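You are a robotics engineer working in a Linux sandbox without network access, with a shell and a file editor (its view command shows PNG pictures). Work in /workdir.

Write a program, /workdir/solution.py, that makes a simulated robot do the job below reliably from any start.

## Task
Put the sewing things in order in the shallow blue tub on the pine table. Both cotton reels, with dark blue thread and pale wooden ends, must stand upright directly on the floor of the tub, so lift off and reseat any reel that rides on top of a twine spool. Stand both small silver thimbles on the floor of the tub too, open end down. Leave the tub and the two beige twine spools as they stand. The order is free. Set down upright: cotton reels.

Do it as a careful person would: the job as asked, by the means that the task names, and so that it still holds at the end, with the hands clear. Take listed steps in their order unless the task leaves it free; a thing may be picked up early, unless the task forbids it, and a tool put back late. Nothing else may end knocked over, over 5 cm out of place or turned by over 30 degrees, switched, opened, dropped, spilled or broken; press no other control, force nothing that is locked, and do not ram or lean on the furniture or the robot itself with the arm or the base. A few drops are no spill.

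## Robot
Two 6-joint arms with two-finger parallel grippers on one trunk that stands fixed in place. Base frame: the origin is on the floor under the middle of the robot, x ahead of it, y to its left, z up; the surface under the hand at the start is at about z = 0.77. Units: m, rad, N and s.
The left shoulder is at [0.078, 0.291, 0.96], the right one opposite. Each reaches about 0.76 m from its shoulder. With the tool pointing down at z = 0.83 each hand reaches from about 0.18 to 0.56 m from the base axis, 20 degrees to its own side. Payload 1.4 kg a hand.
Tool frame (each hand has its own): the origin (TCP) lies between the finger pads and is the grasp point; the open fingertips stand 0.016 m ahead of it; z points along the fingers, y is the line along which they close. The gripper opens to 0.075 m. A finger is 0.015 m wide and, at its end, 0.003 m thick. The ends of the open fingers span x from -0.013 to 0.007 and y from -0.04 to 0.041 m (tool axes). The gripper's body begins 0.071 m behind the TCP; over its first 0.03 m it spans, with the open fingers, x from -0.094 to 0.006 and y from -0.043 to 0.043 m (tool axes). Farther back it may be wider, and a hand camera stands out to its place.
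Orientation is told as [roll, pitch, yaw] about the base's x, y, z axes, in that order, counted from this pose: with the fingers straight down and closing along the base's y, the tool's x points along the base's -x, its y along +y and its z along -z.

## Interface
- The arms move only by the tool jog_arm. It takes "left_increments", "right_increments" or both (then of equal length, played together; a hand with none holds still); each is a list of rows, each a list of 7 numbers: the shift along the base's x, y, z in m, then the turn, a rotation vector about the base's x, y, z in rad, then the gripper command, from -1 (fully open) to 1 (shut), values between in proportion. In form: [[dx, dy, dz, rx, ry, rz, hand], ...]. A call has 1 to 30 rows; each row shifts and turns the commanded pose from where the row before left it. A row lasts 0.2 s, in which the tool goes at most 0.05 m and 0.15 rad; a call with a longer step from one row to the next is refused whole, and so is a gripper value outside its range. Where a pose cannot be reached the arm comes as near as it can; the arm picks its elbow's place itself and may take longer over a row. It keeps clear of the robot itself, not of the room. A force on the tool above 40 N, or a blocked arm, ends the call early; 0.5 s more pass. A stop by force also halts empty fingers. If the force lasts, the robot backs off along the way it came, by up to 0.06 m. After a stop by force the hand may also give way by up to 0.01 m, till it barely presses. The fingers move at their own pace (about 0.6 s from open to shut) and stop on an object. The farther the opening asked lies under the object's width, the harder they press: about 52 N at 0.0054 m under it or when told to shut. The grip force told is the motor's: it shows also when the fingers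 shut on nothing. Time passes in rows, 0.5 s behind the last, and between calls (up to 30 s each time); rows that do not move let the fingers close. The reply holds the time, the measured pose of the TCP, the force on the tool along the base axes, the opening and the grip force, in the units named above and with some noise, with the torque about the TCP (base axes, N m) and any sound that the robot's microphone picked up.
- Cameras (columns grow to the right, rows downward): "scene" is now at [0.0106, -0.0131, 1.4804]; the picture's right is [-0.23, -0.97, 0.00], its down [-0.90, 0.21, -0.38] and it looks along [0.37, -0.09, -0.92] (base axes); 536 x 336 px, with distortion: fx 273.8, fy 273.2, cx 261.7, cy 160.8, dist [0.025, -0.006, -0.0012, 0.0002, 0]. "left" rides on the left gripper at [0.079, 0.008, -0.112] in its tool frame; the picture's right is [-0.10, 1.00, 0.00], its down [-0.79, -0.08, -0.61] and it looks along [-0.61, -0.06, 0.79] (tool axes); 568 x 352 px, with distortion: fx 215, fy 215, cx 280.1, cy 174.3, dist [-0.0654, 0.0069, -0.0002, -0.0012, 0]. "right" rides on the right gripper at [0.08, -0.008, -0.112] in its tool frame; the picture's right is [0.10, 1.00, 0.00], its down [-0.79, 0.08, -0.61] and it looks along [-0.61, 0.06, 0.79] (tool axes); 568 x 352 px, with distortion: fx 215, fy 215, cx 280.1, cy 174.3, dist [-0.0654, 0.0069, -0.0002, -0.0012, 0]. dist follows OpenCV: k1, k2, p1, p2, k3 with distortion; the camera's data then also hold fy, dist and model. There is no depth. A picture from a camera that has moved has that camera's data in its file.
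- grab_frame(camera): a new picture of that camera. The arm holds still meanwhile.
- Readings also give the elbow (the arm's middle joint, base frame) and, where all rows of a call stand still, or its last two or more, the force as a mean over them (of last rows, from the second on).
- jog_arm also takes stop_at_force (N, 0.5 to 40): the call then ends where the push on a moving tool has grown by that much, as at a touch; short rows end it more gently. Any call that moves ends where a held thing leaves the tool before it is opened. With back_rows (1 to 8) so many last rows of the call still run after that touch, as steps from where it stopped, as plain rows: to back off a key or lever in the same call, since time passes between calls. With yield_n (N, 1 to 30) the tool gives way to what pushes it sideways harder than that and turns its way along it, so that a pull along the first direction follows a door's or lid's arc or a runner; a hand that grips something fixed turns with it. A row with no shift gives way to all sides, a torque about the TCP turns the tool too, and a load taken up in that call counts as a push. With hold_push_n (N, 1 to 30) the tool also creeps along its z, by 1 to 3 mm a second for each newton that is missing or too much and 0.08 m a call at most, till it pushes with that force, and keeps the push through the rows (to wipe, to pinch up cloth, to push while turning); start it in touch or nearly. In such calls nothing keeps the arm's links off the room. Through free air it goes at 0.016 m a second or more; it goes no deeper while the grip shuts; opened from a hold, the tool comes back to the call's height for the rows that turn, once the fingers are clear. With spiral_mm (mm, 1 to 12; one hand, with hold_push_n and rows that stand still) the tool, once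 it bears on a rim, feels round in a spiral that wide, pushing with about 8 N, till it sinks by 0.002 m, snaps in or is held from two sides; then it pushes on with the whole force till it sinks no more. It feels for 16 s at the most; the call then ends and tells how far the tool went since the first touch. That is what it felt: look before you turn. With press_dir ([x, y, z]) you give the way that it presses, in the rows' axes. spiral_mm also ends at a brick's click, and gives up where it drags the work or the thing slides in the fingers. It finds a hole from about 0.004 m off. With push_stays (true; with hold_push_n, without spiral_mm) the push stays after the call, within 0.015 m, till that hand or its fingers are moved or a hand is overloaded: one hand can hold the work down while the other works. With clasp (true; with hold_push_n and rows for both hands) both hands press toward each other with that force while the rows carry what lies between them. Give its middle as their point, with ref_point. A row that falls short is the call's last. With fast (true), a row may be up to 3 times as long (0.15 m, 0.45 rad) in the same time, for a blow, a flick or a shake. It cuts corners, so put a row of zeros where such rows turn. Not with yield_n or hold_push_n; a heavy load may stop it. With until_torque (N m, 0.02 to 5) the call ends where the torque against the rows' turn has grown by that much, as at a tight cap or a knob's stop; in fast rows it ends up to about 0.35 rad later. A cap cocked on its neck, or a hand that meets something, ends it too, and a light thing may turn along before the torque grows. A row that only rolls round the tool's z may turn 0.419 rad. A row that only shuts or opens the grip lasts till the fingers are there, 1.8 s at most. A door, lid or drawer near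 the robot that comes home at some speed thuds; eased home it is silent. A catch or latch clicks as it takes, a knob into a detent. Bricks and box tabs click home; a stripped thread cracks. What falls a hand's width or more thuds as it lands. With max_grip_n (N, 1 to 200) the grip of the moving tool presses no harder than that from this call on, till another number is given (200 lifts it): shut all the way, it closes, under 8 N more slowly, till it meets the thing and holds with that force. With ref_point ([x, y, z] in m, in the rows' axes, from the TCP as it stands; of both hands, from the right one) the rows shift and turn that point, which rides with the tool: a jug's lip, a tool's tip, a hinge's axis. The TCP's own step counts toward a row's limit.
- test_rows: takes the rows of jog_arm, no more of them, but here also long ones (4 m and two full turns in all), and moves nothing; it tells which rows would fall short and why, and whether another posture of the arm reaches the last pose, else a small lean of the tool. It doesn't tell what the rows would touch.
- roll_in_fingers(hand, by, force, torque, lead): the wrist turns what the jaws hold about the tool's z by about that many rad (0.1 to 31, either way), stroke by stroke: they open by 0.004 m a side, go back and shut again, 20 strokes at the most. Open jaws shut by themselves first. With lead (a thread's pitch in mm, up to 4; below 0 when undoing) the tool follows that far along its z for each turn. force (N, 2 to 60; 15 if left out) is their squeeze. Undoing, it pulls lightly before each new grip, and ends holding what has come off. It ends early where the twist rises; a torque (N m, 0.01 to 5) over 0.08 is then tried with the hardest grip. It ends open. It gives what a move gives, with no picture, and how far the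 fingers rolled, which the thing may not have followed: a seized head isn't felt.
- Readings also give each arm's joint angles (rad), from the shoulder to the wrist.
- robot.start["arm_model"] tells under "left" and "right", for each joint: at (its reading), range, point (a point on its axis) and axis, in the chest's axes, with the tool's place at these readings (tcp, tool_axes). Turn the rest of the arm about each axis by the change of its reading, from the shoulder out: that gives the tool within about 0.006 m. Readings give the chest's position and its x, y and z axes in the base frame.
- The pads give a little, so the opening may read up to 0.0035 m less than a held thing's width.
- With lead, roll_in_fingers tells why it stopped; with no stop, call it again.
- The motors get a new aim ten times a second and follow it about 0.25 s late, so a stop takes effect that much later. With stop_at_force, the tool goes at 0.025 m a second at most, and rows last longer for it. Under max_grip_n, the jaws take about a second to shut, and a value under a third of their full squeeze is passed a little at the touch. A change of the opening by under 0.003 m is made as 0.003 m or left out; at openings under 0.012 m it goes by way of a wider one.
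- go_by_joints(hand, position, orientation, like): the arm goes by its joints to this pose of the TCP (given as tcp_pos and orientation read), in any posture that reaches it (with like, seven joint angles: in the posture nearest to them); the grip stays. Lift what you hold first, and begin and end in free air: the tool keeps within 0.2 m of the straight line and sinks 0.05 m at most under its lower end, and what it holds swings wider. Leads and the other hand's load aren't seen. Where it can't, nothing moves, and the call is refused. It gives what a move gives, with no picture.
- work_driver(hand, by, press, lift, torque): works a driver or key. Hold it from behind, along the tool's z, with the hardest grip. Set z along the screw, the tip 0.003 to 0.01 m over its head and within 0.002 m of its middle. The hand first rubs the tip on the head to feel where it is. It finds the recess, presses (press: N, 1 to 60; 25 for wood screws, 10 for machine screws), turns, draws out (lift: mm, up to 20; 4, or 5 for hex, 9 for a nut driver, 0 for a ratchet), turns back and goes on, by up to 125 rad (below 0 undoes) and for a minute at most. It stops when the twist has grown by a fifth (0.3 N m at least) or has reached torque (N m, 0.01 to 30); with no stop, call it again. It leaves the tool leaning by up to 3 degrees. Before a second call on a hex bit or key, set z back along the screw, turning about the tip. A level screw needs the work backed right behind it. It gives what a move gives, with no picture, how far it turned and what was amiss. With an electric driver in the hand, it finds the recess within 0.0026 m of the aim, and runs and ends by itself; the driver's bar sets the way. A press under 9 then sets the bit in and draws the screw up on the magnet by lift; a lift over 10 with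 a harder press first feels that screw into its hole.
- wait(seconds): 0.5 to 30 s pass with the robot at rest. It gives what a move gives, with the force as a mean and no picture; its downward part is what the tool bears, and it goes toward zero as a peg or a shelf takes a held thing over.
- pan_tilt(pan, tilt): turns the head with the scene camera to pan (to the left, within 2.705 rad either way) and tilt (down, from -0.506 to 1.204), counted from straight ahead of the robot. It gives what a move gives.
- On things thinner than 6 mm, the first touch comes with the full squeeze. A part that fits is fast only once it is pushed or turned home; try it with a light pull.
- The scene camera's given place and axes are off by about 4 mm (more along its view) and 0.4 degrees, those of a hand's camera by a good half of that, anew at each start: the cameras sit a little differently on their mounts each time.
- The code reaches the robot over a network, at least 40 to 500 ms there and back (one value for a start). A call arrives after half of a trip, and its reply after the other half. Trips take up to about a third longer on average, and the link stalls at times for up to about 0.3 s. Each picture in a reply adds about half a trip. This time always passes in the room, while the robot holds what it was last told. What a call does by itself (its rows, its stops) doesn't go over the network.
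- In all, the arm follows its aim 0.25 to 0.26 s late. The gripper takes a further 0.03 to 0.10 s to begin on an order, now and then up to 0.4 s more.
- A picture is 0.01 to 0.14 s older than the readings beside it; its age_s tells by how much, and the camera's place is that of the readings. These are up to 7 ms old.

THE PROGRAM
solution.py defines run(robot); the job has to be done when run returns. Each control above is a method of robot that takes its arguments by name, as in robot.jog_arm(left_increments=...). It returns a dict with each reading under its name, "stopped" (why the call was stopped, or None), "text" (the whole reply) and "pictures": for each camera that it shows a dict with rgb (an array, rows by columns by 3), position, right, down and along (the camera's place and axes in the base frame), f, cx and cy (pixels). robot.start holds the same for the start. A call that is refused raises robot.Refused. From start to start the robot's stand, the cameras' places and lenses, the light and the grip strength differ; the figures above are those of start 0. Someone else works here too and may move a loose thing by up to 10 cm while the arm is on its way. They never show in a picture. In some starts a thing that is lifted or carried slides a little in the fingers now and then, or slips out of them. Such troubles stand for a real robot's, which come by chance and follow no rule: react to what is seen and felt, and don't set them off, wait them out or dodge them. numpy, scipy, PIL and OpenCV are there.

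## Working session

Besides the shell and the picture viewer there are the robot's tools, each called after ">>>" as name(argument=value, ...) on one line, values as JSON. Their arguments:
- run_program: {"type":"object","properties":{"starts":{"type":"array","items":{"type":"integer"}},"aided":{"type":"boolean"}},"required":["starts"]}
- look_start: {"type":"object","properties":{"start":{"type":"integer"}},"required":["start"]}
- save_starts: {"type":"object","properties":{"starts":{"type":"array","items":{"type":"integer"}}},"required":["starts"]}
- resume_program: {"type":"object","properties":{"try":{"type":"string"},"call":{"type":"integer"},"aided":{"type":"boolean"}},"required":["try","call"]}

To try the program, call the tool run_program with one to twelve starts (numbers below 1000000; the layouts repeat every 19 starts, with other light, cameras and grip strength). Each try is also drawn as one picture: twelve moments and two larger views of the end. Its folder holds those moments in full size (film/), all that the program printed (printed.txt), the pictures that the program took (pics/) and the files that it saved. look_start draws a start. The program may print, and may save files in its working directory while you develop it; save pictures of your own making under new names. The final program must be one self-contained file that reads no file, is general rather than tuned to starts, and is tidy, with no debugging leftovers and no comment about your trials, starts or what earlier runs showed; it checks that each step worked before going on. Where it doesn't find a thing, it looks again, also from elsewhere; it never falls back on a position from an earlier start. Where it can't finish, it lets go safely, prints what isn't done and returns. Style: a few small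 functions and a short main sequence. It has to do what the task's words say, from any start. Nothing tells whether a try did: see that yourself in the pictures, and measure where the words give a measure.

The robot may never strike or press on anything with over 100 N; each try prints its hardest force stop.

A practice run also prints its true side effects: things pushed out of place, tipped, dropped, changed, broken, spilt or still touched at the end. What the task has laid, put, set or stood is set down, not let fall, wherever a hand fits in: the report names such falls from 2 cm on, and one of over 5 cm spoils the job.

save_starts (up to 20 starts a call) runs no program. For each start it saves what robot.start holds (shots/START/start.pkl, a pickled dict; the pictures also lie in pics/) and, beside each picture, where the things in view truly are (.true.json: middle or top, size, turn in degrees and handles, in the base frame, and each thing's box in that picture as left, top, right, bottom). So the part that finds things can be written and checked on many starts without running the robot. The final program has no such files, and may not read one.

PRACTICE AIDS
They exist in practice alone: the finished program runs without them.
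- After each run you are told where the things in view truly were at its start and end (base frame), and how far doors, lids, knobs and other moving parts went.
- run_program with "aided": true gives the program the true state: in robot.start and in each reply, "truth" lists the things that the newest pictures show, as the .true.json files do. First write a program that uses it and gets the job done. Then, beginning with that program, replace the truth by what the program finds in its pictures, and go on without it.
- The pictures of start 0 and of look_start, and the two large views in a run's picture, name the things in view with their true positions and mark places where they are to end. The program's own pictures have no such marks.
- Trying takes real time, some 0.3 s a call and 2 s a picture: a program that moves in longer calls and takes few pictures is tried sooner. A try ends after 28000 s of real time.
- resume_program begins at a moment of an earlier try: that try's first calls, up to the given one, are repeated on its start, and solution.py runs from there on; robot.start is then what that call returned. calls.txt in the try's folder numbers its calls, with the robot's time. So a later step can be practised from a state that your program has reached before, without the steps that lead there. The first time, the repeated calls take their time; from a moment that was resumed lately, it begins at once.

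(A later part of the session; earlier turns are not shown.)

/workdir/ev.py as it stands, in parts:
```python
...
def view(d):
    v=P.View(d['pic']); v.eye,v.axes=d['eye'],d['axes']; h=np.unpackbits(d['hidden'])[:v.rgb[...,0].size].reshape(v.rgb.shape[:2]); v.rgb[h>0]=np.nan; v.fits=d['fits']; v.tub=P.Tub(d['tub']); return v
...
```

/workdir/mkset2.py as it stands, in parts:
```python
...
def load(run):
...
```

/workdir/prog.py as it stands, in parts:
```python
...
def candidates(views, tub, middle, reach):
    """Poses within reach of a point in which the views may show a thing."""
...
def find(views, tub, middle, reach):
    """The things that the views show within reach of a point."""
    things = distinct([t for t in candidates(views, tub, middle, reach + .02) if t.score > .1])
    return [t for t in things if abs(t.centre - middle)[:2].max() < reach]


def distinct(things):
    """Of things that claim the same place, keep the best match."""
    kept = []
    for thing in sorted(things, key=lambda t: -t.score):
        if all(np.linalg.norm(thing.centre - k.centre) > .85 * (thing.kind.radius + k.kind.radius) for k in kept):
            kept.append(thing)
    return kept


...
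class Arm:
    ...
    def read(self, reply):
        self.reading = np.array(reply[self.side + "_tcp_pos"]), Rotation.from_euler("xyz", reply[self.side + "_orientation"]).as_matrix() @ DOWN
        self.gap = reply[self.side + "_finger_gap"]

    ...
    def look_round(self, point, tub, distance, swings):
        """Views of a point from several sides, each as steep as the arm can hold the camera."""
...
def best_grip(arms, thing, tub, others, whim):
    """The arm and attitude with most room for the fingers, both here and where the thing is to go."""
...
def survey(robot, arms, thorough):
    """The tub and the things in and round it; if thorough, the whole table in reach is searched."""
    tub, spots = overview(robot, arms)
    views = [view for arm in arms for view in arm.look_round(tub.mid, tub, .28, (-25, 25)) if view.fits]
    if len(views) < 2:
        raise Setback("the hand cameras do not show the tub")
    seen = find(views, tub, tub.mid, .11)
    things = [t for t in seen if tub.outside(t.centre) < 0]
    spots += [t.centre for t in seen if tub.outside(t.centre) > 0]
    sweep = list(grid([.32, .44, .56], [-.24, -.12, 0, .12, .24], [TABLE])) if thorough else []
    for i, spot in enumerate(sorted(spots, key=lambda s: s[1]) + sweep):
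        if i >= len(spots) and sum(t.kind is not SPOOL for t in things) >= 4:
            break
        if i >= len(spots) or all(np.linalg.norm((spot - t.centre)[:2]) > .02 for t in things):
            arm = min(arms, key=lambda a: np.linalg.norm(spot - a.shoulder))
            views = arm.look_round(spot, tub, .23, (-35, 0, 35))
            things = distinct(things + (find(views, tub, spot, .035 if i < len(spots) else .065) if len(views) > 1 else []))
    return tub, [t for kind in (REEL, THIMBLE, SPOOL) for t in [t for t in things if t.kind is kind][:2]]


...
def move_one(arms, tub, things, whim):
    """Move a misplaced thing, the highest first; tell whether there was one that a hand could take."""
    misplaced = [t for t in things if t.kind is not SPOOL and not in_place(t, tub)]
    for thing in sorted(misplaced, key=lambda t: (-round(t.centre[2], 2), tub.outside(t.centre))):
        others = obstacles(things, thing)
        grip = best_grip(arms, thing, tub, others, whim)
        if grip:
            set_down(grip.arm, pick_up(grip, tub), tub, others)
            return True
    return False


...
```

>>> run_program(starts=[0,7,10,12,13,14], aided=true)

```text
start 0: the program ran to its end; ended at 368 s after 198 calls; force stops 0; side effects: none; picture: runs/010_start0/film.png
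truly, at the start (base frame, m): cotton reel middle [0.418, -0.012, 0.826], turned 90.0 degrees; tablet tub top [0.45, 0.04, 0.774], turned 90.0 degrees; cotton reel middle [0.37, -0.12, 0.786], turned 90.0 degrees; thimble middle [0.39, 0.2, 0.781], turned 90.0 degrees; thimble middle [0.49, 0.2, 0.781], turned 90.0 degrees; twine spool middle [0.418, -0.012, 0.792], turned 90.0 degrees; twine spool middle [0.482, -0.012, 0.792], turned 90.0 degrees; tablet tub middle [0.45, 0.04, 0.785], turned 90.0 degrees
truly, at the end (base frame, m): cotton reel middle [0.478, 0.08, 0.79], turned 101.0 degrees; tablet tub top [0.45, 0.04, 0.774], turned 90.0 degrees; cotton reel middle [0.411, 0.079, 0.79], turned 119.0 degrees; thimble middle [0.479, 0.036, 0.785], turned 11.0 degrees; thimble middle [0.423, 0.036, 0.785], turned 30.0 degrees; tablet tub middle [0.45, 0.04, 0.785], turned 90.0 degrees; twine spool middle [0.418, -0.012, 0.792], turned 90.0 degrees; twine spool middle [0.482, -0.012, 0.792], turned 90.0 degrees
Done.

start 7: the program ran to its end; ended at 424 s after 221 calls; force stops 0; side effects: none; picture: runs/010_start7/film.png
truly, at the start (base frame, m): cotton reel middle [0.418, -0.062, 0.826], turned 90.0 degrees; tablet tub top [0.45, -0.01, 0.774], turned 90.0 degrees; cotton reel middle [0.37, -0.17, 0.786], turned 90.0 degrees; thimble middle [0.39, 0.15, 0.781], turned 90.0 degrees; thimble middle [0.49, 0.15, 0.781], turned 90.0 degrees; twine spool middle [0.418, -0.062, 0.792], turned 90.0 degrees; twine spool middle [0.482, -0.062, 0.792], turned 90.0 degrees; tablet tub middle [0.45, -0.01, 0.785], turned 90.0 degrees
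truly, at the end (base frame, m): cotton reel middle [0.476, -0.007, 0.79], turned 80.0 degrees; tablet tub top [0.45, -0.01, 0.774], turned 90.0 degrees; cotton reel middle [0.422, -0.008, 0.79], turned 81.0 degrees; thimble middle [0.424, 0.041, 0.785], turned 110.0 degrees; thimble middle [0.48, 0.041, 0.785], turned 109.0 degrees; twine spool middle [0.418, -0.062, 0.792], turned 90.0 degrees; twine spool middle [0.482, -0.062, 0.792], turned 90.0 degrees; tablet tub middle [0.45, -0.01, 0.785], turned 90.0 degrees
Done.

start 10: the program ran to its end; ended at 403 s after 222 calls; force stops 0; side effects: none; picture: runs/010_start10/film.png
truly, at the start (base frame, m): cotton reel middle [0.468, -0.062, 0.826], turned 90.0 degrees; tablet tub top [0.5, -0.01, 0.774], turned 90.0 degrees; cotton reel middle [0.42, -0.17, 0.786], turned 90.0 degrees; thimble middle [0.44, 0.15, 0.781], turned 90.0 degrees; thimble middle [0.54, 0.15, 0.781], turned 90.0 degrees; twine spool middle [0.468, -0.062, 0.792], turned 90.0 degrees; twine spool middle [0.532, -0.062, 0.792], turned 90.0 degrees; tablet tub middle [0.5, -0.01, 0.785], turned 90.0 degrees
truly, at the end (base frame, m): cotton reel middle [0.474, -0.009, 0.79], turned 80.0 degrees; tablet tub top [0.5, -0.01, 0.774], turned 90.0 degrees; cotton reel middle [0.512, -0.002, 0.79], turned 110.0 degrees; thimble middle [0.527, 0.039, 0.785], turned 40.0 degrees; thimble middle [0.477, 0.039, 0.785], turned 130.0 degrees; twine spool middle [0.468, -0.062, 0.792], turned 90.0 degrees; twine spool middle [0.532, -0.062, 0.792], turned 90.0 degrees
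Trying again: the thimble is no longer where it was
Done.

start 12: the program ran to its end; ended at 405 s after 197 calls; force stops 0; side effects: none; picture: runs/010_start12/film.png
truly, at the start (base frame, m): cotton reel middle [0.418, -0.012, 0.826], turned 90.0 degrees; tablet tub top [0.45, 0.04, 0.774], turned 90.0 degrees; cotton reel middle [0.37, -0.12, 0.786], turned 90.0 degrees; thimble middle [0.39, 0.2, 0.781], turned 90.0 degrees; thimble middle [0.49, 0.2, 0.781], turned 90.0 degrees; twine spool middle [0.418, -0.012, 0.792], turned 90.0 degrees; twine spool middle [0.482, -0.012, 0.792], turned 90.0 degrees; tablet tub middle [0.45, 0.04, 0.785], turned 90.0 degrees
truly, at the end (base frame, m): cotton reel middle [0.478, 0.08, 0.79], turned 100.0 degrees; tablet tub top [0.45, 0.04, 0.774], turned 90.0 degrees; cotton reel middle [0.412, 0.041, 0.79], turned 122.0 degrees; thimble middle [0.475, 0.038, 0.785], turned 10.0 degrees; thimble middle [0.423, 0.09, 0.785], turned 90.0 degrees; tablet tub middle [0.45, 0.04, 0.785], turned 90.0 degrees; twine spool middle [0.418, -0.012, 0.792], turned 90.0 degrees
Done.

start 13: the program ran to its end; ended at 329 s after 193 calls; force stops 0; side effects: none; picture: runs/010_start13/film.png
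truly, at the start (base frame, m): cotton reel middle [0.368, -0.062, 0.826], turned 90.0 degrees; tablet tub top [0.4, -0.01, 0.774], turned 90.0 degrees; cotton reel middle [0.32, -0.17, 0.786], turned 90.0 degrees; thimble middle [0.34, 0.15, 0.781], turned 90.0 degrees; thimble middle [0.44, 0.15, 0.781], turned 90.0 degrees; twine spool middle [0.368, -0.062, 0.792], turned 90.0 degrees; tablet tub middle [0.4, -0.01, 0.785], turned 90.0 degrees; twine spool middle [0.432, -0.062, 0.792], turned 90.0 degrees
truly, at the end (base frame, m): cotton reel middle [0.428, 0.03, 0.79], turned 100.0 degrees; tablet tub top [0.4, -0.01, 0.774], turned 90.0 degrees; cotton reel middle [0.374, -0.009, 0.79], turned 110.0 degrees; thimble middle [0.428, -0.012, 0.785], turned 20.0 degrees; thimble middle [0.375, 0.039, 0.785], turned 109.0 degrees; twine spool middle [0.368, -0.062, 0.792], turned 90.0 degrees; twine spool middle [0.432, -0.062, 0.792], turned 90.0 degrees; tablet tub middle [0.4, -0.01, 0.785], turned 90.0 degrees
Done.

start 14: the program ran to its end; ended at 540 s after 234 calls; force stops 0; side effects: none; picture: runs/010_start14/film.png
truly, at the start (base frame, m): cotton reel middle [0.468, -0.062, 0.826], turned 90.0 degrees; tablet tub top [0.5, -0.01, 0.774], turned 90.0 degrees; cotton reel middle [0.42, -0.17, 0.786], turned 90.0 degrees; thimble middle [0.44, 0.15, 0.781], turned 90.0 degrees; thimble middle [0.54, 0.15, 0.781], turned 90.0 degrees; twine spool middle [0.468, -0.062, 0.792], turned 90.0 degrees; tablet tub middle [0.5, -0.01, 0.785], turned 90.0 degrees; twine spool middle [0.532, -0.062, 0.792], turned 90.0 degrees
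truly, at the end (base frame, m): cotton reel middle [0.473, -0.009, 0.79], turned 80.0 degrees; tablet tub top [0.5, -0.01, 0.774], turned 90.0 degrees; cotton reel middle [0.529, -0.008, 0.79], turned 38.0 degrees; thimble middle [0.528, 0.04, 0.785], turned 110.0 degrees; thimble middle [0.475, 0.039, 0.785], turned 99.0 degrees; twine spool middle [0.468, -0.062, 0.792], turned 90.0 degrees; twine spool middle [0.532, -0.062, 0.792], turned 90.0 degrees
Trying again: the cotton reel is no longer where it was
Done.
```

```bash
cd /workdir; for s in 0 7 10 12 13 14; do python story.py runs/010_start$s > /tmp/s$s.txt; done; cat /tmp/s14.txt | cut -c1-200 | grep -v TRUTH; grep -h "FALSE\|NOFIT\|lie\|inv" /tmp/s{0,7,10,12,13}.txt | cut -c1-220
```

```text
4 == ROUND tub off (-3,0,0)
4 spots ['(410,-167)', '(443,151)', '(542,151)']
13 find 3.4s ++++ reel up 0.30 (1,-1,0) | spoo up 0.24 (2,1,0)
19 find 0.7s +++ reel up 0.27 (0,-1,0)
26 find 0.7s +++ thim up 0.27 (0,2,0)
32 find 0.7s +++ thim up 0.27 (0,1,0)
32 grip 0.8s reel up 0.30 (1,-1,0) ('right', 'h14 l19', np.float64(0.078))
36   refine fit reel up 0.32 (0,0,0)
38   refine fit reel up 0.38 (0,0,0)
41   refine fit reel up 0.33 (0,0,0)
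42   held (-3,0,9) [-0.34 -0.   -0.94]
42 goal ('(472,-10,774)', 'h5 l20', np.float64(0.0791))
46   hold fit (0,0,0) 2 gap 0.0274
48   hold fit (0,0,-1) 0 gap 0.0274
55 == ROUND tub off (-3,0,0)
55 spots ['(410,-167)', '(443,151)', '(545,151)']
64 find 3.4s ++++ spoo up 0.33 (1,0,0) | reel up 0.32 (1,-1,0) | spoo up 0.26 (1,-1,0)
70 find 0.7s +++ reel up 0.28 (-1,-2,0)
77 find 0.7s +++ thim up 0.26 (0,2,0)
83 find 0.7s +++ thim up 0.25 (-1,1,0)
83 grip 1.0s reel up 0.28 (-1,-2,0) ('left', 'h-35 l35', np.float64(0.0776))
86   refine fit reel up 0.00 FALSE(411,-181,786)
90 == ROUND tub off (-3,0,0)
90 spots ['(485,-125)', '(443,151)', '(545,151)']
99 find 3.5s ++++ spoo up 0.32 (1,0,0) | reel up 0.32 (1,-1,0) | spoo up 0.26 (0,0,0)
105 find 0.6s +++ reel up 0.30 (1,1,0)
112 find 0.7s +++ thim up 0.25 (0,2,0)
118 find 0.6s +++ thim up 0.26 (0,1,0)
118 grip 0.9s reel up 0.30 (1,1,0) ('right', 'h54 l30', np.float64(0.076))
122   refine fit reel up 0.43 (2,1,0)
124   refine fit reel up 0.42 (2,0,0)
127   refine fit reel up 0.38 (1,-1,0)
128   held (-2,0,9) [-0.501 -0.    -0.865]
128 goal ('(528,-10,774)', 'h5 l30', np.float64(0.0782))
132   hold fit (-1,0,-1) 6 gap 0.0274
134   hold fit (0,0,0) 11 gap 0.0274
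141 == ROUND tub off (-3,0,0)
141 spots ['(443,151)', '(542,151)']
150 find 3.3s ++++ reel up 0.38 (1,-1,0) | spoo up 0.32 (0,0,0) | reel up 0.32 (1,0,0) | spoo up 0.25 (0,0,0)
157 find 0.7s +++ thim up 0.27 (-1,2,0)
163 find 0.7s +++ thim up 0.27 (0,1,0)
163 grip 0.4s thim up 0.27 (0,1,0) ('left', 'h-5 l20', np.float64(0.0797))
166   refine fit thim up 0.31 (0,-1,0)
168   refine fit thim up 0.31 (0,-1,0)
171   refine fit thim up 0.30 (0,-1,0)
172   held (2,0,10) [-0.352  0.    -0.936]
172 goal ('(472,40,774)', 'h5 l20', np.float64(0.0797))
177   hold fit (0,0,1) 2 gap 0.016
179   hold fit (0,0,0) 7 gap 0.0161
186 == ROUND tub off (-3,0,0)
186 spots ['(443,151)']
195 find 3.2s ++++ reel up 0.38 (1,0,0) | spoo up 0.34 (1,0,0) | reel up 0.31 (1,0,0) | spoo up 0.26 (0,0,0) | thim up 0.17 (0,-1,0)
202 find 0.7s +++ thim up 0.25 (0,2,0)
202 grip 0.8s thim up 0.25 (0,2,0) ('left', 'h-15 l24', np.float64(0.0786))
205   refine fit thim up 0.28 (-2,1,0)
207   refine fit thim up 0.28 (-3,2,0)
210   refine fit thim up 0.30 (-3,2,0)
211   held (-2,0,10) [-0.42   0.    -0.908]
211 goal ('(528,40,774)', 'h5 l25', np.float64(0.0791))
215   hold fit (0,0,0) 3 gap 0.0165
217   hold fit (0,0,0) 0 gap 0.0165
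224 == ROUND tub off (-3,0,0)
224 spots []
233 find 3.5s ++++ reel up 0.38 (1,-1,0) | spoo up 0.33 (0,0,0) | reel up 0.32 (0,-1,0) | thim up 0.29 (0,0,0) | spoo up 0.26 (0,0,0) | thim up 0.17 (1,-1,0)
132   refine fit thim up 0.00 FALSE(531,142,781)
```

```bash
cd /workdir; python - <<'E'
s=open('prog.py').read()
def rep(a,b):
    global s
    assert s.count(a)==1,(s.count(a),a)
    s=s.replace(a,b)
rep('''    views = [view for arm in arms for view in arm.look_round(tub.mid, tub, .28, (-25, 25)) if view.fits]
    if len(views) < 2:
''','''    views = []
    for arm in arms:
        fitting = [view for view in arm.look_round(tub.mid, tub, .28, (-25, 25)) if view.fits]
        views += fitting
        if not fitting:
            arm.error = np.zeros(6)
    if len(views) < 2:
''')
rep("arm = min(arms, key=lambda a: np.linalg.norm(spot - a.shoulder))","arm = min(arms, key=lambda a: (not a.error.any(), np.linalg.norm(spot - a.shoulder)))")
rep("grip = best_grip(arms, thing,","grip = best_grip([arm for arm in arms if arm.error.any()], thing,")
rep("    things = distinct([t for t in candidates(views, tub, middle, reach + .02) if t.score > .1])\n    return [t for t in things if abs(","    things = distinct(candidates(views, tub, middle, reach + .02))\n    return [t for t in things if t.score > .1 and abs(")
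rep("key=lambda t: -t.score):","key=lambda t: -t.score * (1 if t.axis[2] > .9 else .8)):")
open('prog.py','w').write(s)
E
cat > stats.py <<'E'
import pickle,numpy as np,sys,glob,collections,os
def pose(ax): return 'up' if ax[2]>.9 else 'inv' if ax[2]<-.9 else 'lie'
for run in sorted(sum([glob.glob(a) for a in sys.argv[1:]],[]),key=lambda r:(r.split('_')[0],int(r.split('start')[1]))):
    if not os.path.exists(run+'/log.pkl'): continue
    L=pickle.load(open(run+'/log.pkl','rb')); low={};false=[];ref=[];tilt=[];gaps=[];nofit=looks=rounds=0;first={};nudge=0;stops=[];T=[];off=np.zeros(3);top=None;rel=[];moved=[];goal=None;perr=[];lastref=None;call=0
    for n,kw,r in L:
        if n not in('note','start'): call+=1
        if n in('grab_frame','start') and 'truth' in r:
            T=[t for t in r['truth'] if 'centre' in t]
            for t in r['truth']:
                if 'tub' in t['name']: top=np.array(t.get('top') or t['centre'])*[1,1,0]; nudge=max(nudge,np.linalg.norm(top-first.setdefault('tub',top)))
            for t in T:
                if t['name']=='twine spool':
                    c=np.array(t['centre']); k=c[0]>top[0] if top is not None else None
                    if k is not None: nudge=max(nudge,np.linalg.norm(c-first.setdefault(k,c)))
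        if n=='jog_arm':
            time=r['time_s']
            if r['stopped'] or 'out of reach' in r['text']: stops.append((call,str(r['stopped'])[:40]))
        if n!='note': continue
        nm=kw['name'];A=kw['args']
        if nm=='locate_tub':
            rounds+=1
            if r and top is not None: off=r['mid']-top
        def err(t):
            same=[np.array(x['centre'])-(t['centre']-off) for x in T if x['name']==t['kind']]
            return min(map(np.linalg.norm,same),default=1)
        if nm=='find':
            for t in r:
                k=t['kind'].split()[-1][:2]+('T' if abs((t['centre']-off-top)[0])<.064 and abs((t['centre']-off-top)[1])<.084 else '')
                if err(t)<.008 and pose(t['axis'])=='up': low[k]=min(low.get(k,1),t['score'])
                else: false.append('%d:%s-%s%.2f'%(call,k,pose(t['axis']),t['score']))
        if nm=='look': looks+=1; nofit+=not r['fits']
        if nm=='refine':
            lastref=r
            if err(r)<.012: ref.append(r['score']/A[1]['score'])
            else: moved.append('%.2f'%(r['score']/A[1]['score']))
        if nm=='pick_up': gaps.append(A and kw['args'][0]['thing']['kind'][0])
        if nm=='check_hold':
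            h=min((x for x in T if x['name']==A[1]['kind']),key=lambda x:np.linalg.norm(np.array(x['centre'])-A[0]['pos']),default=None)
            if h:
                c=A[0]['pos']+A[0]['rot']@r['centre']-off; ax=A[0]['rot']@r['axis']
                tilt.append(h.get('tilt',0)); perr.append(np.array(h['centre'])-c)
    perr=np.array(perr+[[0,0,0]])
    print(run[5:],'r%d %ds'%(rounds,time),' '.join('%s%.2f'%(k,low[k]) for k in sorted(low)),'ref%.2f'%min(ref+[9]),'nofit%d/%d'%(nofit,looks),'tilt%d'%max(tilt+[0]),'xy%.0f z%.0f..%.0f'%(np.linalg.norm(perr[:,:2],axis=1).max()*1e3,perr[:,2].min()*1e3,perr[:,2].max()*1e3),'nudge%.0f'%(nudge*1e3),'moved',*moved,'F',*false[:6],*stops)
E
python stats.py 'runs/010*'; cat prog.py wrap.py > solution.py
```

```text
010_start0 r5 367s re0.28 reT0.28 spT0.26 th0.25 thT0.13 ref0.83 nofit0/67 tilt3 xy12 z-1..11 nudge0 moved F
010_start7 r7 424s re0.25 reT0.24 spT0.24 th0.22 thT0.10 ref0.95 nofit0/75 tilt2 xy4 z-2..1 nudge0 moved F
010_start10 r6 403s re0.25 reT0.17 spT0.23 th0.27 thT0.23 ref0.67 nofit0/75 tilt3 xy17 z-3..7 nudge0 moved 0.00 F
010_start12 r5 405s re0.26 reT0.29 spT0.28 th0.27 thT0.17 ref1.00 nofit0/67 tilt2 xy12 z-2..8 nudge0 moved F
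010_start13 r5 328s re0.29 reT0.28 spT0.28 th0.24 thT0.18 ref0.65 nofit0/65 tilt2 xy4 z-3..0 nudge0 moved F
010_start14 r6 539s re0.27 reT0.30 spT0.24 th0.25 thT0.17 ref1.08 nofit0/81 tilt2 xy3 z-2..1 nudge0 moved 0.00 F
```

>>> run_program(starts=[15,16,17,18,19,20,21,22,23,24,25,26], aided=true)

```text
start 15: the program ran to its end; ended at 342 s after 199 calls; force stops 0; side effects: none; picture: runs/011_start15/film.png
truly, at the start (base frame, m): cotton reel middle [0.418, -0.062, 0.826], turned 90.0 degrees; tablet tub top [0.45, -0.01, 0.774], turned 90.0 degrees; cotton reel middle [0.37, -0.17, 0.786], turned 90.0 degrees; thimble middle [0.39, 0.15, 0.781], turned 90.0 degrees; thimble middle [0.49, 0.15, 0.781], turned 90.0 degrees; twine spool middle [0.418, -0.062, 0.792], turned 90.0 degrees; twine spool middle [0.482, -0.062, 0.792], turned 90.0 degrees; tablet tub middle [0.45, -0.01, 0.785], turned 90.0 degrees
truly, at the end (base frame, m): cotton reel middle [0.478, -0.008, 0.79], turned 80.0 degrees; tablet tub top [0.45, -0.008, 0.774], turned 90.0 degrees; cotton reel middle [0.422, -0.006, 0.79], turned 80.0 degrees; thimble middle [0.423, 0.042, 0.785], turned 111.0 degrees; thimble middle [0.482, 0.042, 0.785], turned 110.0 degrees; twine spool middle [0.419, -0.06, 0.792], turned 90.0 degrees; twine spool middle [0.482, -0.06, 0.792], turned 90.0 degrees; tablet tub middle [0.45, -0.008, 0.785], turned 90.0 degrees
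Done.

start 16: the program ran to its end; ended at 339 s after 198 calls; force stops 0; side effects: none; picture: runs/011_start16/film.png
truly, at the start (base frame, m): cotton reel middle [0.468, -0.062, 0.826], turned 90.0 degrees; tablet tub top [0.5, -0.01, 0.774], turned 90.0 degrees; cotton reel middle [0.42, -0.17, 0.786], turned 90.0 degrees; thimble middle [0.44, 0.15, 0.781], turned 90.0 degrees; thimble middle [0.54, 0.15, 0.781], turned 90.0 degrees; twine spool middle [0.468, -0.062, 0.792], turned 90.0 degrees; twine spool middle [0.532, -0.062, 0.792], turned 90.0 degrees; tablet tub middle [0.5, -0.01, 0.785], turned 90.0 degrees
truly, at the end (base frame, m): cotton reel middle [0.537, 0.034, 0.79], turned 106.0 degrees; tablet tub top [0.5, -0.01, 0.774], turned 90.0 degrees; cotton reel middle [0.518, -0.005, 0.79], turned 101.0 degrees; thimble middle [0.475, 0.039, 0.785], turned 100.0 degrees; thimble middle [0.474, -0.011, 0.785], turned 90.0 degrees; twine spool middle [0.468, -0.062, 0.792], turned 90.0 degrees; twine spool middle [0.532, -0.062, 0.792], turned 90.0 degrees
Done.

start 17: the program ran to its end; ended at 563 s after 249 calls; force stops 0; side effects: none; picture: runs/011_start17/film.png
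truly, at the start (base frame, m): cotton reel middle [0.418, -0.062, 0.826], turned 90.0 degrees; tablet tub top [0.45, -0.01, 0.774], turned 90.0 degrees; cotton reel middle [0.37, -0.17, 0.786], turned 90.0 degrees; thimble middle [0.39, 0.15, 0.781], turned 90.0 degrees; thimble middle [0.49, 0.15, 0.781], turned 90.0 degrees; twine spool middle [0.418, -0.062, 0.792], turned 90.0 degrees; twine spool middle [0.482, -0.062, 0.792], turned 90.0 degrees; tablet tub middle [0.45, -0.01, 0.785], turned 90.0 degrees
truly, at the end (base frame, m): cotton reel middle [0.424, -0.007, 0.79], turned 121.0 degrees; tablet tub top [0.45, -0.01, 0.774], turned 90.0 degrees; cotton reel middle [0.467, -0.008, 0.79], turned 90.0 degrees; thimble middle [0.424, 0.04, 0.785], turned 101.0 degrees; thimble middle [0.482, 0.039, 0.785], turned 101.0 degrees; twine spool middle [0.418, -0.062, 0.792], turned 90.0 degrees; twine spool middle [0.482, -0.062, 0.792], turned 90.0 degrees; tablet tub middle [0.45, -0.01, 0.785], turned 90.0 degrees
Trying again: the fingers did not get round the cotton reel
Done.

start 18: the program ran to its end; ended at 459 s after 264 calls; force stops 0; side effects: none; picture: runs/011_start18/film.png
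truly, at the start (base frame, m): cotton reel middle [0.418, -0.062, 0.826], turned 90.0 degrees; tablet tub top [0.45, -0.01, 0.774], turned 90.0 degrees; cotton reel middle [0.37, -0.17, 0.786], turned 90.0 degrees; thimble middle [0.39, 0.15, 0.781], turned 90.0 degrees; thimble middle [0.49, 0.15, 0.781], turned 90.0 degrees; twine spool middle [0.418, -0.062, 0.792], turned 90.0 degrees; twine spool middle [0.482, -0.062, 0.792], turned 90.0 degrees; tablet tub middle [0.45, -0.01, 0.785], turned 90.0 degrees
truly, at the end (base frame, m): cotton reel middle [0.423, -0.008, 0.79], turned 110.0 degrees; tablet tub top [0.45, -0.01, 0.774], turned 90.0 degrees; cotton reel middle [0.463, 0.001, 0.79], turned 110.0 degrees; thimble middle [0.43, 0.039, 0.785], turned 110.0 degrees; thimble middle [0.48, 0.04, 0.785], turned 89.0 degrees; twine spool middle [0.418, -0.062, 0.792], turned 90.0 degrees; twine spool middle [0.482, -0.062, 0.792], turned 90.0 degrees; tablet tub middle [0.45, -0.01, 0.785], turned 90.0 degrees
Trying again: the cotton reel is no longer where it was
Keeping hold: the cotton reel did not get down
Done.

start 19: the program ran to its end; ended at 348 s after 196 calls; force stops 0; side effects: none; picture: runs/011_start19/film.png
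truly, at the start (base frame, m): cotton reel middle [0.418, -0.012, 0.826], turned 90.0 degrees; tablet tub top [0.45, 0.04, 0.774], turned 90.0 degrees; cotton reel middle [0.37, -0.12, 0.786], turned 90.0 degrees; thimble middle [0.39, 0.2, 0.781], turned 90.0 degrees; thimble middle [0.49, 0.2, 0.781], turned 90.0 degrees; tablet tub middle [0.45, 0.04, 0.785], turned 90.0 degrees; twine spool middle [0.418, -0.012, 0.792], turned 90.0 degrees; twine spool middle [0.482, -0.012, 0.792], turned 90.0 degrees
truly, at the end (base frame, m): cotton reel middle [0.424, 0.043, 0.79], turned 100.0 degrees; tablet tub top [0.45, 0.04, 0.774], turned 90.0 degrees; cotton reel middle [0.466, 0.081, 0.79], turned 118.0 degrees; thimble middle [0.425, 0.088, 0.785], turned 110.0 degrees; thimble middle [0.478, 0.038, 0.785], turned 11.0 degrees; tablet tub middle [0.45, 0.04, 0.785], turned 90.0 degrees; twine spool middle [0.418, -0.012, 0.792], turned 90.0 degrees; twine spool middle [0.482, -0.012, 0.792], turned 90.0 degrees
Done.

start 20: the program ran to its end; ended at 538 s after 269 calls; force stops 0; side effects: none; picture: runs/011_start20/film.png
truly, at the start (base frame, m): cotton reel middle [0.368, -0.062, 0.826], turned 90.0 degrees; tablet tub top [0.4, -0.01, 0.774], turned 90.0 degrees; cotton reel middle [0.32, -0.17, 0.786], turned 90.0 degrees; thimble middle [0.34, 0.15, 0.781], turned 90.0 degrees; thimble middle [0.44, 0.15, 0.781], turned 90.0 degrees; twine spool middle [0.368, -0.062, 0.792], turned 90.0 degrees; twine spool middle [0.432, -0.062, 0.792], turned 90.0 degrees; tablet tub middle [0.4, -0.01, 0.785], turned 90.0 degrees
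truly, at the end (base frame, m): cotton reel middle [0.374, -0.009, 0.79], turned 100.0 degrees; tablet tub top [0.4, -0.01, 0.774], turned 90.0 degrees; cotton reel middle [0.426, -0.009, 0.79], turned 91.0 degrees; thimble middle [0.432, 0.042, 0.785], turned 111.0 degrees; thimble middle [0.373, 0.04, 0.785], turned 100.0 degrees; twine spool middle [0.368, -0.062, 0.792], turned 90.0 degrees; twine spool middle [0.432, -0.062, 0.792], turned 90.0 degrees; tablet tub middle [0.4, -0.01, 0.785], turned 90.0 degrees
Trying again: the thimble is no longer where it was
Done.

start 21: the program ran to its end; ended at 347 s after 198 calls; force stops 0; side effects: none; picture: runs/011_start21/film.png
truly, at the start (base frame, m): cotton reel middle [0.468, -0.062, 0.826], turned 90.0 degrees; tablet tub top [0.5, -0.01, 0.774], turned 90.0 degrees; cotton reel middle [0.42, -0.17, 0.786], turned 90.0 degrees; thimble middle [0.44, 0.15, 0.781], turned 90.0 degrees; thimble middle [0.54, 0.15, 0.781], turned 90.0 degrees; twine spool middle [0.468, -0.062, 0.792], turned 90.0 degrees; tablet tub middle [0.5, -0.01, 0.785], turned 90.0 degrees; twine spool middle [0.532, -0.062, 0.792], turned 90.0 degrees
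truly, at the end (base frame, m): cotton reel middle [0.474, -0.008, 0.79], turned 80.0 degrees; tablet tub top [0.5, -0.01, 0.774], turned 90.0 degrees; cotton reel middle [0.521, -0.005, 0.79], turned 89.0 degrees; thimble middle [0.532, 0.039, 0.785], turned 98.0 degrees; thimble middle [0.476, 0.04, 0.785], turned 102.0 degrees; twine spool middle [0.468, -0.062, 0.792], turned 90.0 degrees; twine spool middle [0.532, -0.062, 0.792], turned 90.0 degrees
Done.

start 22: the program ran to its end; ended at 638 s after 315 calls; force stops 0; side effects: none; picture: runs/011_start22/film.png
truly, at the start (base frame, m): cotton reel middle [0.418, -0.062, 0.826], turned 90.0 degrees; tablet tub top [0.45, -0.01, 0.774], turned 90.0 degrees; cotton reel middle [0.37, -0.17, 0.786], turned 90.0 degrees; thimble middle [0.39, 0.15, 0.781], turned 90.0 degrees; thimble middle [0.49, 0.15, 0.781], turned 90.0 degrees; tablet tub middle [0.45, -0.01, 0.785], turned 90.0 degrees; twine spool middle [0.418, -0.062, 0.792], turned 90.0 degrees; twine spool middle [0.482, -0.062, 0.792], turned 90.0 degrees
truly, at the end (base frame, m): cotton reel middle [0.478, 0.03, 0.79], turned 109.0 degrees; tablet tub top [0.45, -0.01, 0.774], turned 90.0 degrees; cotton reel middle [0.423, -0.01, 0.79], turned 80.0 degrees; thimble middle [0.476, -0.017, 0.785], turned 139.0 degrees; thimble middle [0.424, 0.04, 0.785], turned 110.0 degrees; twine spool middle [0.418, -0.062, 0.792], turned 90.0 degrees; twine spool middle [0.482, -0.062, 0.792], turned 90.0 degrees; tablet tub middle [0.45, -0.01, 0.785], turned 90.0 degrees
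Done.

start 23: the program ran to its end; ended at 396 s after 231 calls; force stops 0; side effects: none; picture: runs/011_start23/film.png
truly, at the start (base frame, m): cotton reel middle [0.418, -0.012, 0.826], turned 90.0 degrees; tablet tub top [0.45, 0.04, 0.774], turned 90.0 degrees; cotton reel middle [0.37, -0.12, 0.786], turned 90.0 degrees; thimble middle [0.39, 0.2, 0.781], turned 90.0 degrees; thimble middle [0.49, 0.2, 0.781], turned 90.0 degrees; twine spool middle [0.418, -0.012, 0.792], turned 90.0 degrees; twine spool middle [0.482, -0.012, 0.792], turned 90.0 degrees; tablet tub middle [0.45, 0.04, 0.785], turned 90.0 degrees
truly, at the end (base frame, m): cotton reel middle [0.423, 0.043, 0.79], turned 110.0 degrees; tablet tub top [0.45, 0.04, 0.774], turned 90.0 degrees; cotton reel middle [0.475, 0.079, 0.79], turned 64.0 degrees; thimble middle [0.478, 0.036, 0.785], turned 11.0 degrees; thimble middle [0.425, 0.091, 0.785], turned 100.0 degrees; twine spool middle [0.418, -0.012, 0.792], turned 90.0 degrees; tablet tub middle [0.45, 0.04, 0.785], turned 90.0 degrees; twine spool middle [0.482, -0.012, 0.792], turned 90.0 degrees
Trying again: the cotton reel is no longer where it was
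Done.

start 24: the program ran to its end; ended at 404 s after 194 calls; force stops 0; side effects: none; picture: runs/011_start24/film.png
truly, at the start (base frame, m): cotton reel middle [0.368, -0.062, 0.826], turned 90.0 degrees; tablet tub top [0.4, -0.01, 0.774], turned 90.0 degrees; cotton reel middle [0.32, -0.17, 0.786], turned 90.0 degrees; thimble middle [0.34, 0.15, 0.781], turned 90.0 degrees; thimble middle [0.44, 0.15, 0.781], turned 90.0 degrees; twine spool middle [0.368, -0.062, 0.792], turned 90.0 degrees; twine spool middle [0.432, -0.062, 0.792], turned 90.0 degrees; tablet tub middle [0.4, -0.01, 0.785], turned 90.0 degrees
truly, at the end (base frame, m): cotton reel middle [0.373, -0.007, 0.79], turned 100.0 degrees; tablet tub top [0.4, -0.01, 0.774], turned 90.0 degrees; cotton reel middle [0.419, -0.003, 0.79], turned 91.0 degrees; thimble middle [0.427, 0.033, 0.785], turned 10.0 degrees; thimble middle [0.375, 0.04, 0.785], turned 100.0 degrees; twine spool middle [0.368, -0.062, 0.792], turned 90.0 degrees; twine spool middle [0.432, -0.062, 0.792], turned 90.0 degrees; tablet tub middle [0.4, -0.01, 0.785], turned 90.0 degrees
Done.

start 25: the program ran to its end; ended at 385 s after 199 calls; force stops 0; side effects: none; picture: runs/011_start25/film.png
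truly, at the start (base frame, m): cotton reel middle [0.468, -0.062, 0.826], turned 90.0 degrees; tablet tub top [0.5, -0.01, 0.774], turned 90.0 degrees; cotton reel middle [0.42, -0.17, 0.786], turned 90.0 degrees; thimble middle [0.44, 0.15, 0.781], turned 90.0 degrees; thimble middle [0.54, 0.15, 0.781], turned 90.0 degrees; twine spool middle [0.468, -0.062, 0.792], turned 90.0 degrees; twine spool middle [0.532, -0.062, 0.792], turned 90.0 degrees; tablet tub middle [0.5, -0.01, 0.785], turned 90.0 degrees
truly, at the end (base frame, m): cotton reel middle [0.472, -0.009, 0.79], turned 80.0 degrees; tablet tub top [0.5, -0.01, 0.774], turned 90.0 degrees; cotton reel middle [0.53, -0.008, 0.79], turned 89.0 degrees; thimble middle [0.531, 0.039, 0.785], turned 110.0 degrees; thimble middle [0.473, 0.041, 0.785], turned 111.0 degrees; twine spool middle [0.468, -0.062, 0.792], turned 90.0 degrees; twine spool middle [0.532, -0.062, 0.792], turned 90.0 degrees
Done.

start 26: the program ran to its end; ended at 353 s after 198 calls; force stops 0; side effects: none; picture: runs/011_start26/film.png
truly, at the start (base frame, m): cotton reel middle [0.418, -0.062, 0.826], turned 90.0 degrees; tablet tub top [0.45, -0.01, 0.774], turned 90.0 degrees; cotton reel middle [0.37, -0.17, 0.786], turned 90.0 degrees; thimble middle [0.39, 0.15, 0.781], turned 90.0 degrees; thimble middle [0.49, 0.15, 0.781], turned 90.0 degrees; twine spool middle [0.418, -0.062, 0.792], turned 90.0 degrees; tablet tub middle [0.45, -0.01, 0.785], turned 90.0 degrees; twine spool middle [0.482, -0.062, 0.792], turned 90.0 degrees
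truly, at the end (base frame, m): cotton reel middle [0.477, -0.009, 0.79], turned 80.0 degrees; tablet tub top [0.45, -0.01, 0.774], turned 90.0 degrees; cotton reel middle [0.421, 0.028, 0.79], turned 99.0 degrees; thimble middle [0.423, -0.012, 0.785], turned 19.0 degrees; thimble middle [0.479, 0.039, 0.785], turned 110.0 degrees; twine spool middle [0.418, -0.062, 0.792], turned 90.0 degrees; twine spool middle [0.482, -0.062, 0.792], turned 90.0 degrees; tablet tub middle [0.45, -0.01, 0.785], turned 90.0 degrees
Done.
```

```bash
cd /workdir; python stats.py 'runs/011*'
```

```text
011_start15 r5 342s re0.25 reT0.22 spT0.28 th0.27 thT0.18 ref0.96 nofit0/67 tilt3 xy3 z-2..0 nudge2 moved F
011_start16 r5 339s re0.28 reT0.25 spT0.29 th0.27 thT0.17 ref1.00 nofit0/67 tilt2 xy11 z-2..5 nudge0 moved F
011_start17 r7 562s re0.26 reT0.25 spT0.25 th0.27 thT0.10 ref1.03 nofit0/87 tilt4 xy5 z-4..1 nudge0 moved F
011_start18 r8 458s re0.26 reT0.25 spT0.28 th0.24 thT0.11 ref0.97 nofit1/90 tilt3 xy17 z-4..14 nudge0 moved 0.00 0.90 0.84 F
011_start19 r5 347s re0.24 reT0.28 spT0.29 th0.29 thT0.19 ref0.93 nofit0/67 tilt4 xy12 z-2..11 nudge0 moved F
011_start20 r8 538s re0.26 reT0.26 spT0.23 th0.13 thT0.16 ref0.93 nofit0/95 tilt4 xy5 z-3..2 nudge0 moved 0.00 F
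011_start21 r5 347s re0.25 reT0.30 spT0.30 th0.27 thT0.13 ref0.96 nofit0/67 tilt4 xy7 z-3..3 nudge0 moved F
011_start22 r9 637s re0.26 reT0.26 spT0.15 th0.33 thT0.18 ref0.82 nofit0/116 tilt2 xy6 z-2..4 nudge0 moved F 156:thT-up0.13 268:thT-up0.14
011_start23 r6 396s re0.25 reT0.31 spT0.30 th0.29 thT0.15 ref0.98 nofit0/81 tilt2 xy3 z-2..1 nudge0 moved 0.00 F
011_start24 r5 403s re0.28 reT0.25 spT0.24 th0.28 thT0.12 ref1.00 nofit0/65 tilt4 xy11 z-2..7 nudge0 moved F
011_start25 r5 384s re0.28 reT0.27 spT0.27 th0.26 thT0.16 ref1.00 nofit0/67 tilt1 xy3 z-5..3 nudge0 moved F 13:thT-lie0.12
011_start26 r5 352s re0.25 reT0.24 spT0.24 th0.28 thT0.17 ref1.01 nofit0/67 tilt4 xy3 z-2..0 nudge0 moved F
```

```bash
cd /workdir; python story.py runs/011_start18 112 175 j | cut -c1-170 | grep -v "find\|spots" | head -70; python story.py runs/011_start19 84 106 j | cut -c1-170
```

```text
112   look True (-3,10,-5) [ 2.2  3.4 -7.2] true tcp (372,162,888)
113   jog l 198.7 (370,140,887) [-0.061 -0.304  0.338] elb 1.932 gap 0.075 
114   look True (-6,14,-5) [ 2.1  4.6 -7.2] true tcp (367,153,882)
114 grip 0.5s thim up 0.24 (-2,1,0) ('left', 'h5 l14', np.float64(0.0802))
115   jog l 201.7 (488,136,884) [-0.052 -0.341  0.229] elb 1.401 gap 0.0522 
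116   jog l 203.4 (490,134,839) [-0.059 -0.347  0.23 ] elb 1.499 gap 0.0372 
117   look True (-6,10,-5) [ 2.5  4.6 -7.4] true tcp (488,144,834)
117   refine fit thim up 0.26 (-2,-1,0)
118   jog l 205.2 (486,140,819) [-0.056 -0.337  0.236] elb 1.555 gap 0.0372 
119   look True (-6,9,-5) [ 2.4  4.7 -7.4] true tcp (483,149,814)
119   refine fit thim up 0.27 (-3,0,0)
120   jog l 206.7 (485,141,806) [-0.053 -0.332  0.236] elb 1.573 gap 0.0372 
121   jog l 208.1 (486,140,797) [-0.054 -0.337  0.23 ] elb 1.585 gap 0.0372 
122   look True (-5,10,-5) [ 2.3  4.7 -7.3] true tcp (484,150,792)
122   refine fit thim up 0.30 (-3,0,0)
123   jog l 211.0 (486,140,794) [-0.063 -0.335  0.227] elb 1.593 gap 0.0163 
123   held (-1,0,9) [-0.257 -0.    -0.966]
123 goal ('(478,40,774)', 'h5 l14', np.float64(0.0793))
124   jog l 213.0 (483,140,844) [-0.051 -0.318  0.22 ] elb 1.501 gap 0.0163 
125   jog l 215.2 (477,31,844) [-0.066 -0.335  0.234] elb 1.208 gap 0.0163 
126   jog l 216.4 (478,29,838) [-0.072 -0.339  0.238] elb 1.22 gap 0.0163 
127    TRUTH [('thimble', '(485,46,823)', 3)]
127   look True (-2,18,-6) [ 3.3  4.6 -7.2] true tcp (479,46,832)
127   hold fit (0,0,0) 3 gap 0.0163
128   jog l 218.1 (474,24,822) [-0.068 -0.332  0.235] elb 1.241 gap 0.0163 
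129    TRUTH [('thimble', '(482,42,807)', 2)]
129   look True (-2,18,-6) [ 3.6  4.5 -7.2] true tcp (475,41,816)
129   hold fit (0,0,0) 0 gap 0.0163
130   jog l 219.6 (473,22,808) [-0.073 -0.333  0.232] elb 1.274 gap 0.0163 
131   jog l 220.8 (473,23,800) [-0.075 -0.333  0.234] elb 1.293 gap 0.0163 
132   jog l 222.4 (473,23,800) [-0.075 -0.331  0.234] elb 1.293 gap 0.0283 
133   jog l 224.8 (472,24,885) [-0.057 -0.319  0.229] elb 1.056 gap 0.0283 
134   jog l 228.3 (284,341,992) [-0.063 -0.07   0.125] elb 1.829 gap 0.075 
136    TRUTH [('thimble', '(480,40,785)', 0)]
136 == ROUND tub off (-3,1,0)
137   jog l 233.2 (427,20,932) [ 0.042 -0.36  -0.988] elb 1.264 gap 0.075 
138   look True (6,14,-6) [ 2.8  3.1 -7.4] true tcp (436,33,926)
139   jog l 236.3 (391,-11,932) [-0.047 -0.321 -0.096] elb 1.232 gap 0.075 
140   look True (0,18,-7) [ 3.9  3.3 -7.4] true tcp (395,7,925)
141   jog l 240.0 (280,340,991) [-0.066 -0.04   0.131] elb 1.824 gap 0.075 
142   jog r 243.4 (402,-14,929) [ 0.009 -0.309  0.306] elb 1.276 gap 0.075 
143   look True (-1,-5,-3) [-0.5  1.3 -6.1] true tcp (404,-20,926)
144   jog r 246.5 (422,-49,929) [-0.023 -0.283  1.188] elb 1.264 gap 0.075 
145   look True (-6,-7,-3) [-1.   2.4 -5.8] true tcp (420,-57,926)
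146   jog r 252.2 (300,-194,897) [-0.031 -0.286  1.176] elb 2.222 gap 0.075 
147   look True (-6,-6,-3) [-0.9  2.5 -5.7] true tcp (297,-201,894)
148   jog r 255.8 (285,-352,978) [ 0.017 -0.049  0.106] elb 1.864 gap 0.075 
149   jog l 259.1 (376,159,889) [ 0.009 -0.338 -0.887] elb 1.958 gap 0.075 
150   look True (-1,12,1) [ 2.   2.9 -7.6] true tcp (378,171,890)
151   jog l 261.7 (372,151,893) [-0.019 -0.318 -0.277] elb 1.943 gap 0.075 
152   look True (-2,11,-5) [ 2.2  3.4 -7.5] true tcp (373,162,888)
153   jog l 264.2 (369,139,887) [-0.06  -0.305  0.34 ] elb 1.93 gap 0.075 
154   look True (-6,14,-6) [ 2.1  4.6 -7.4] true tcp (367,152,881)
154 grip 0.7s thim up 0.24 (-2,1,0) ('left', 'h-14 l19', np.float64(0.0796))
155   jog l 267.6 (387,138,890) [-0.016 -0.428 -0.121] elb 1.983 gap 0.0481 
156   jog l 269.6 (388,138,837) [-0.021 -0.436 -0.122] elb 2.105 gap 0.0359 
157   look True (-3,16,-8) [ 2.9  4.  -7.4] true tcp (389,153,829)
157   refine fit thim up 0.27 (-5,4,0)
158   jog l 271.3 (380,140,822) [-0.033 -0.436 -0.118] elb 2.175 gap 0.0359 
159   look True (-3,15,-8) [ 3.1  3.8 -7.5] true tcp (380,155,814)
159   refine fit thim up 0.28 (-5,4,0)
160   jog l 272.8 (378,139,809) [-0.045 -0.419 -0.121] elb 2.182 gap 0.0359 
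161   jog l 274.2 (380,140,800) [-0.049 -0.424 -0.113] elb 2.189 gap 0.0359 
162   look True (-4,15,-7) [ 3.   3.5 -7.6] true tcp (380,154,793)
162   refine fit thim up 0.26 (-9,6,0)
163   jog l 276.9 (380,141,799) [-0.051 -0.424 -0.112] elb 2.194 gap 0.0154 
163   held (3,0,10) [-0.346 -0.    -0.938]
163 goal ('(422,40,774)', 'h5 l20', np.float64(0.0798))
164   jog l 278.9 (378,141,851) [-0.042 -0.405 -0.117] elb 2.098 gap 0.0154 
165   jog l 281.3 (422,26,848) [-0.075 -0.399  0.243] elb 1.56 gap 0.0154 
84   jog l 150.5 (370,-122,844) [-0.04  -0.365 -0.705] elb 1.056 gap 0.0498 
85   look True (9,11,2) [ 5.9  1.5 -3.4] true tcp (379,-110,845)
85   refine fit reel up 0.27 (0,-5,0)
86   jog l 152.9 (359,-133,818) [-0.056 -0.356 -0.725] elb 1.077 gap 0.0498 
87   look True (6,11,3) [ 6.2  1.6 -3.4] true tcp (366,-122,821)
87   refine fit reel up 0.27 (0,-6,0)
88   jog l 154.8 (359,-134,803) [-0.059 -0.351 -0.709] elb 1.084 gap 0.0498 
89   jog l 156.2 (361,-136,795) [-0.068 -0.358 -0.705] elb 1.093 gap 0.0498 
90   look True (2,10,3) [ 6.3  1.6 -3.4] true tcp (363,-126,797)
90   refine fit reel up 0.23 (-2,-8,0)
91   jog l 159.4 (360,-139,794) [-0.084 -0.363 -0.702] elb 1.098 gap 0.027 
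91   held (-1,0,12) [-0.266 -0.    -0.964]
91 goal ('(478,78,774)', 'h-15 l14', np.float64(0.0786))
92   jog l 161.5 (358,-137,843) [-0.079 -0.344 -0.705] elb 0.977 gap 0.027 
93   jog l 165.3 (468,69,846) [-0.094 -0.297 -0.181] elb 1.377 gap 0.027 
94   jog l 166.8 (474,66,837) [-0.105 -0.323 -0.176] elb 1.405 gap 0.027 
95    TRUTH [('cotton r', '(470,73,831)', 2)]
95   look True (3,5,-5) [ 5.5  1.4 -3.5] true tcp (477,71,832)
95   hold fit (0,0,1) 6 gap 0.027
96   jog l 168.4 (471,74,828) [-0.098 -0.305 -0.168] elb 1.433 gap 0.027 
97    TRUTH [('cotton r', '(467,80,823)', 3)]
97   look True (3,5,-5) [ 5.4  1.5 -3.6] true tcp (475,79,823)
97   hold fit (0,0,-1) 1 gap 0.027
98   jog l 170.1 (470,74,819) [-0.091 -0.305 -0.171] elb 1.449 gap 0.027 
99   jog l 171.5 (471,74,808) [-0.092 -0.307 -0.171] elb 1.463 gap 0.027 
100   jog l 172.9 (471,74,808) [-0.091 -0.309 -0.174] elb 1.463 gap 0.0399 
101   jog l 175.1 (469,75,882) [-0.085 -0.286 -0.177] elb 1.283 gap 0.0399 
102   jog l 178.6 (279,354,992) [-0.091 -0.017  0.066] elb 1.791 gap 0.0749 
104    TRUTH [('cotton r', '(466,81,790)', 0)]
104 == ROUND tub off (0,0,0)
104 spots ['(393,204)', '(495,204)']
105   jog l 183.3 (418,82,930) [-0.03  -0.351 -0.939] elb 1.471 gap 0.0749 
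106   look True (8,8,-5) [ 4.9  1.  -3.2] true tcp (427,90,926)
```

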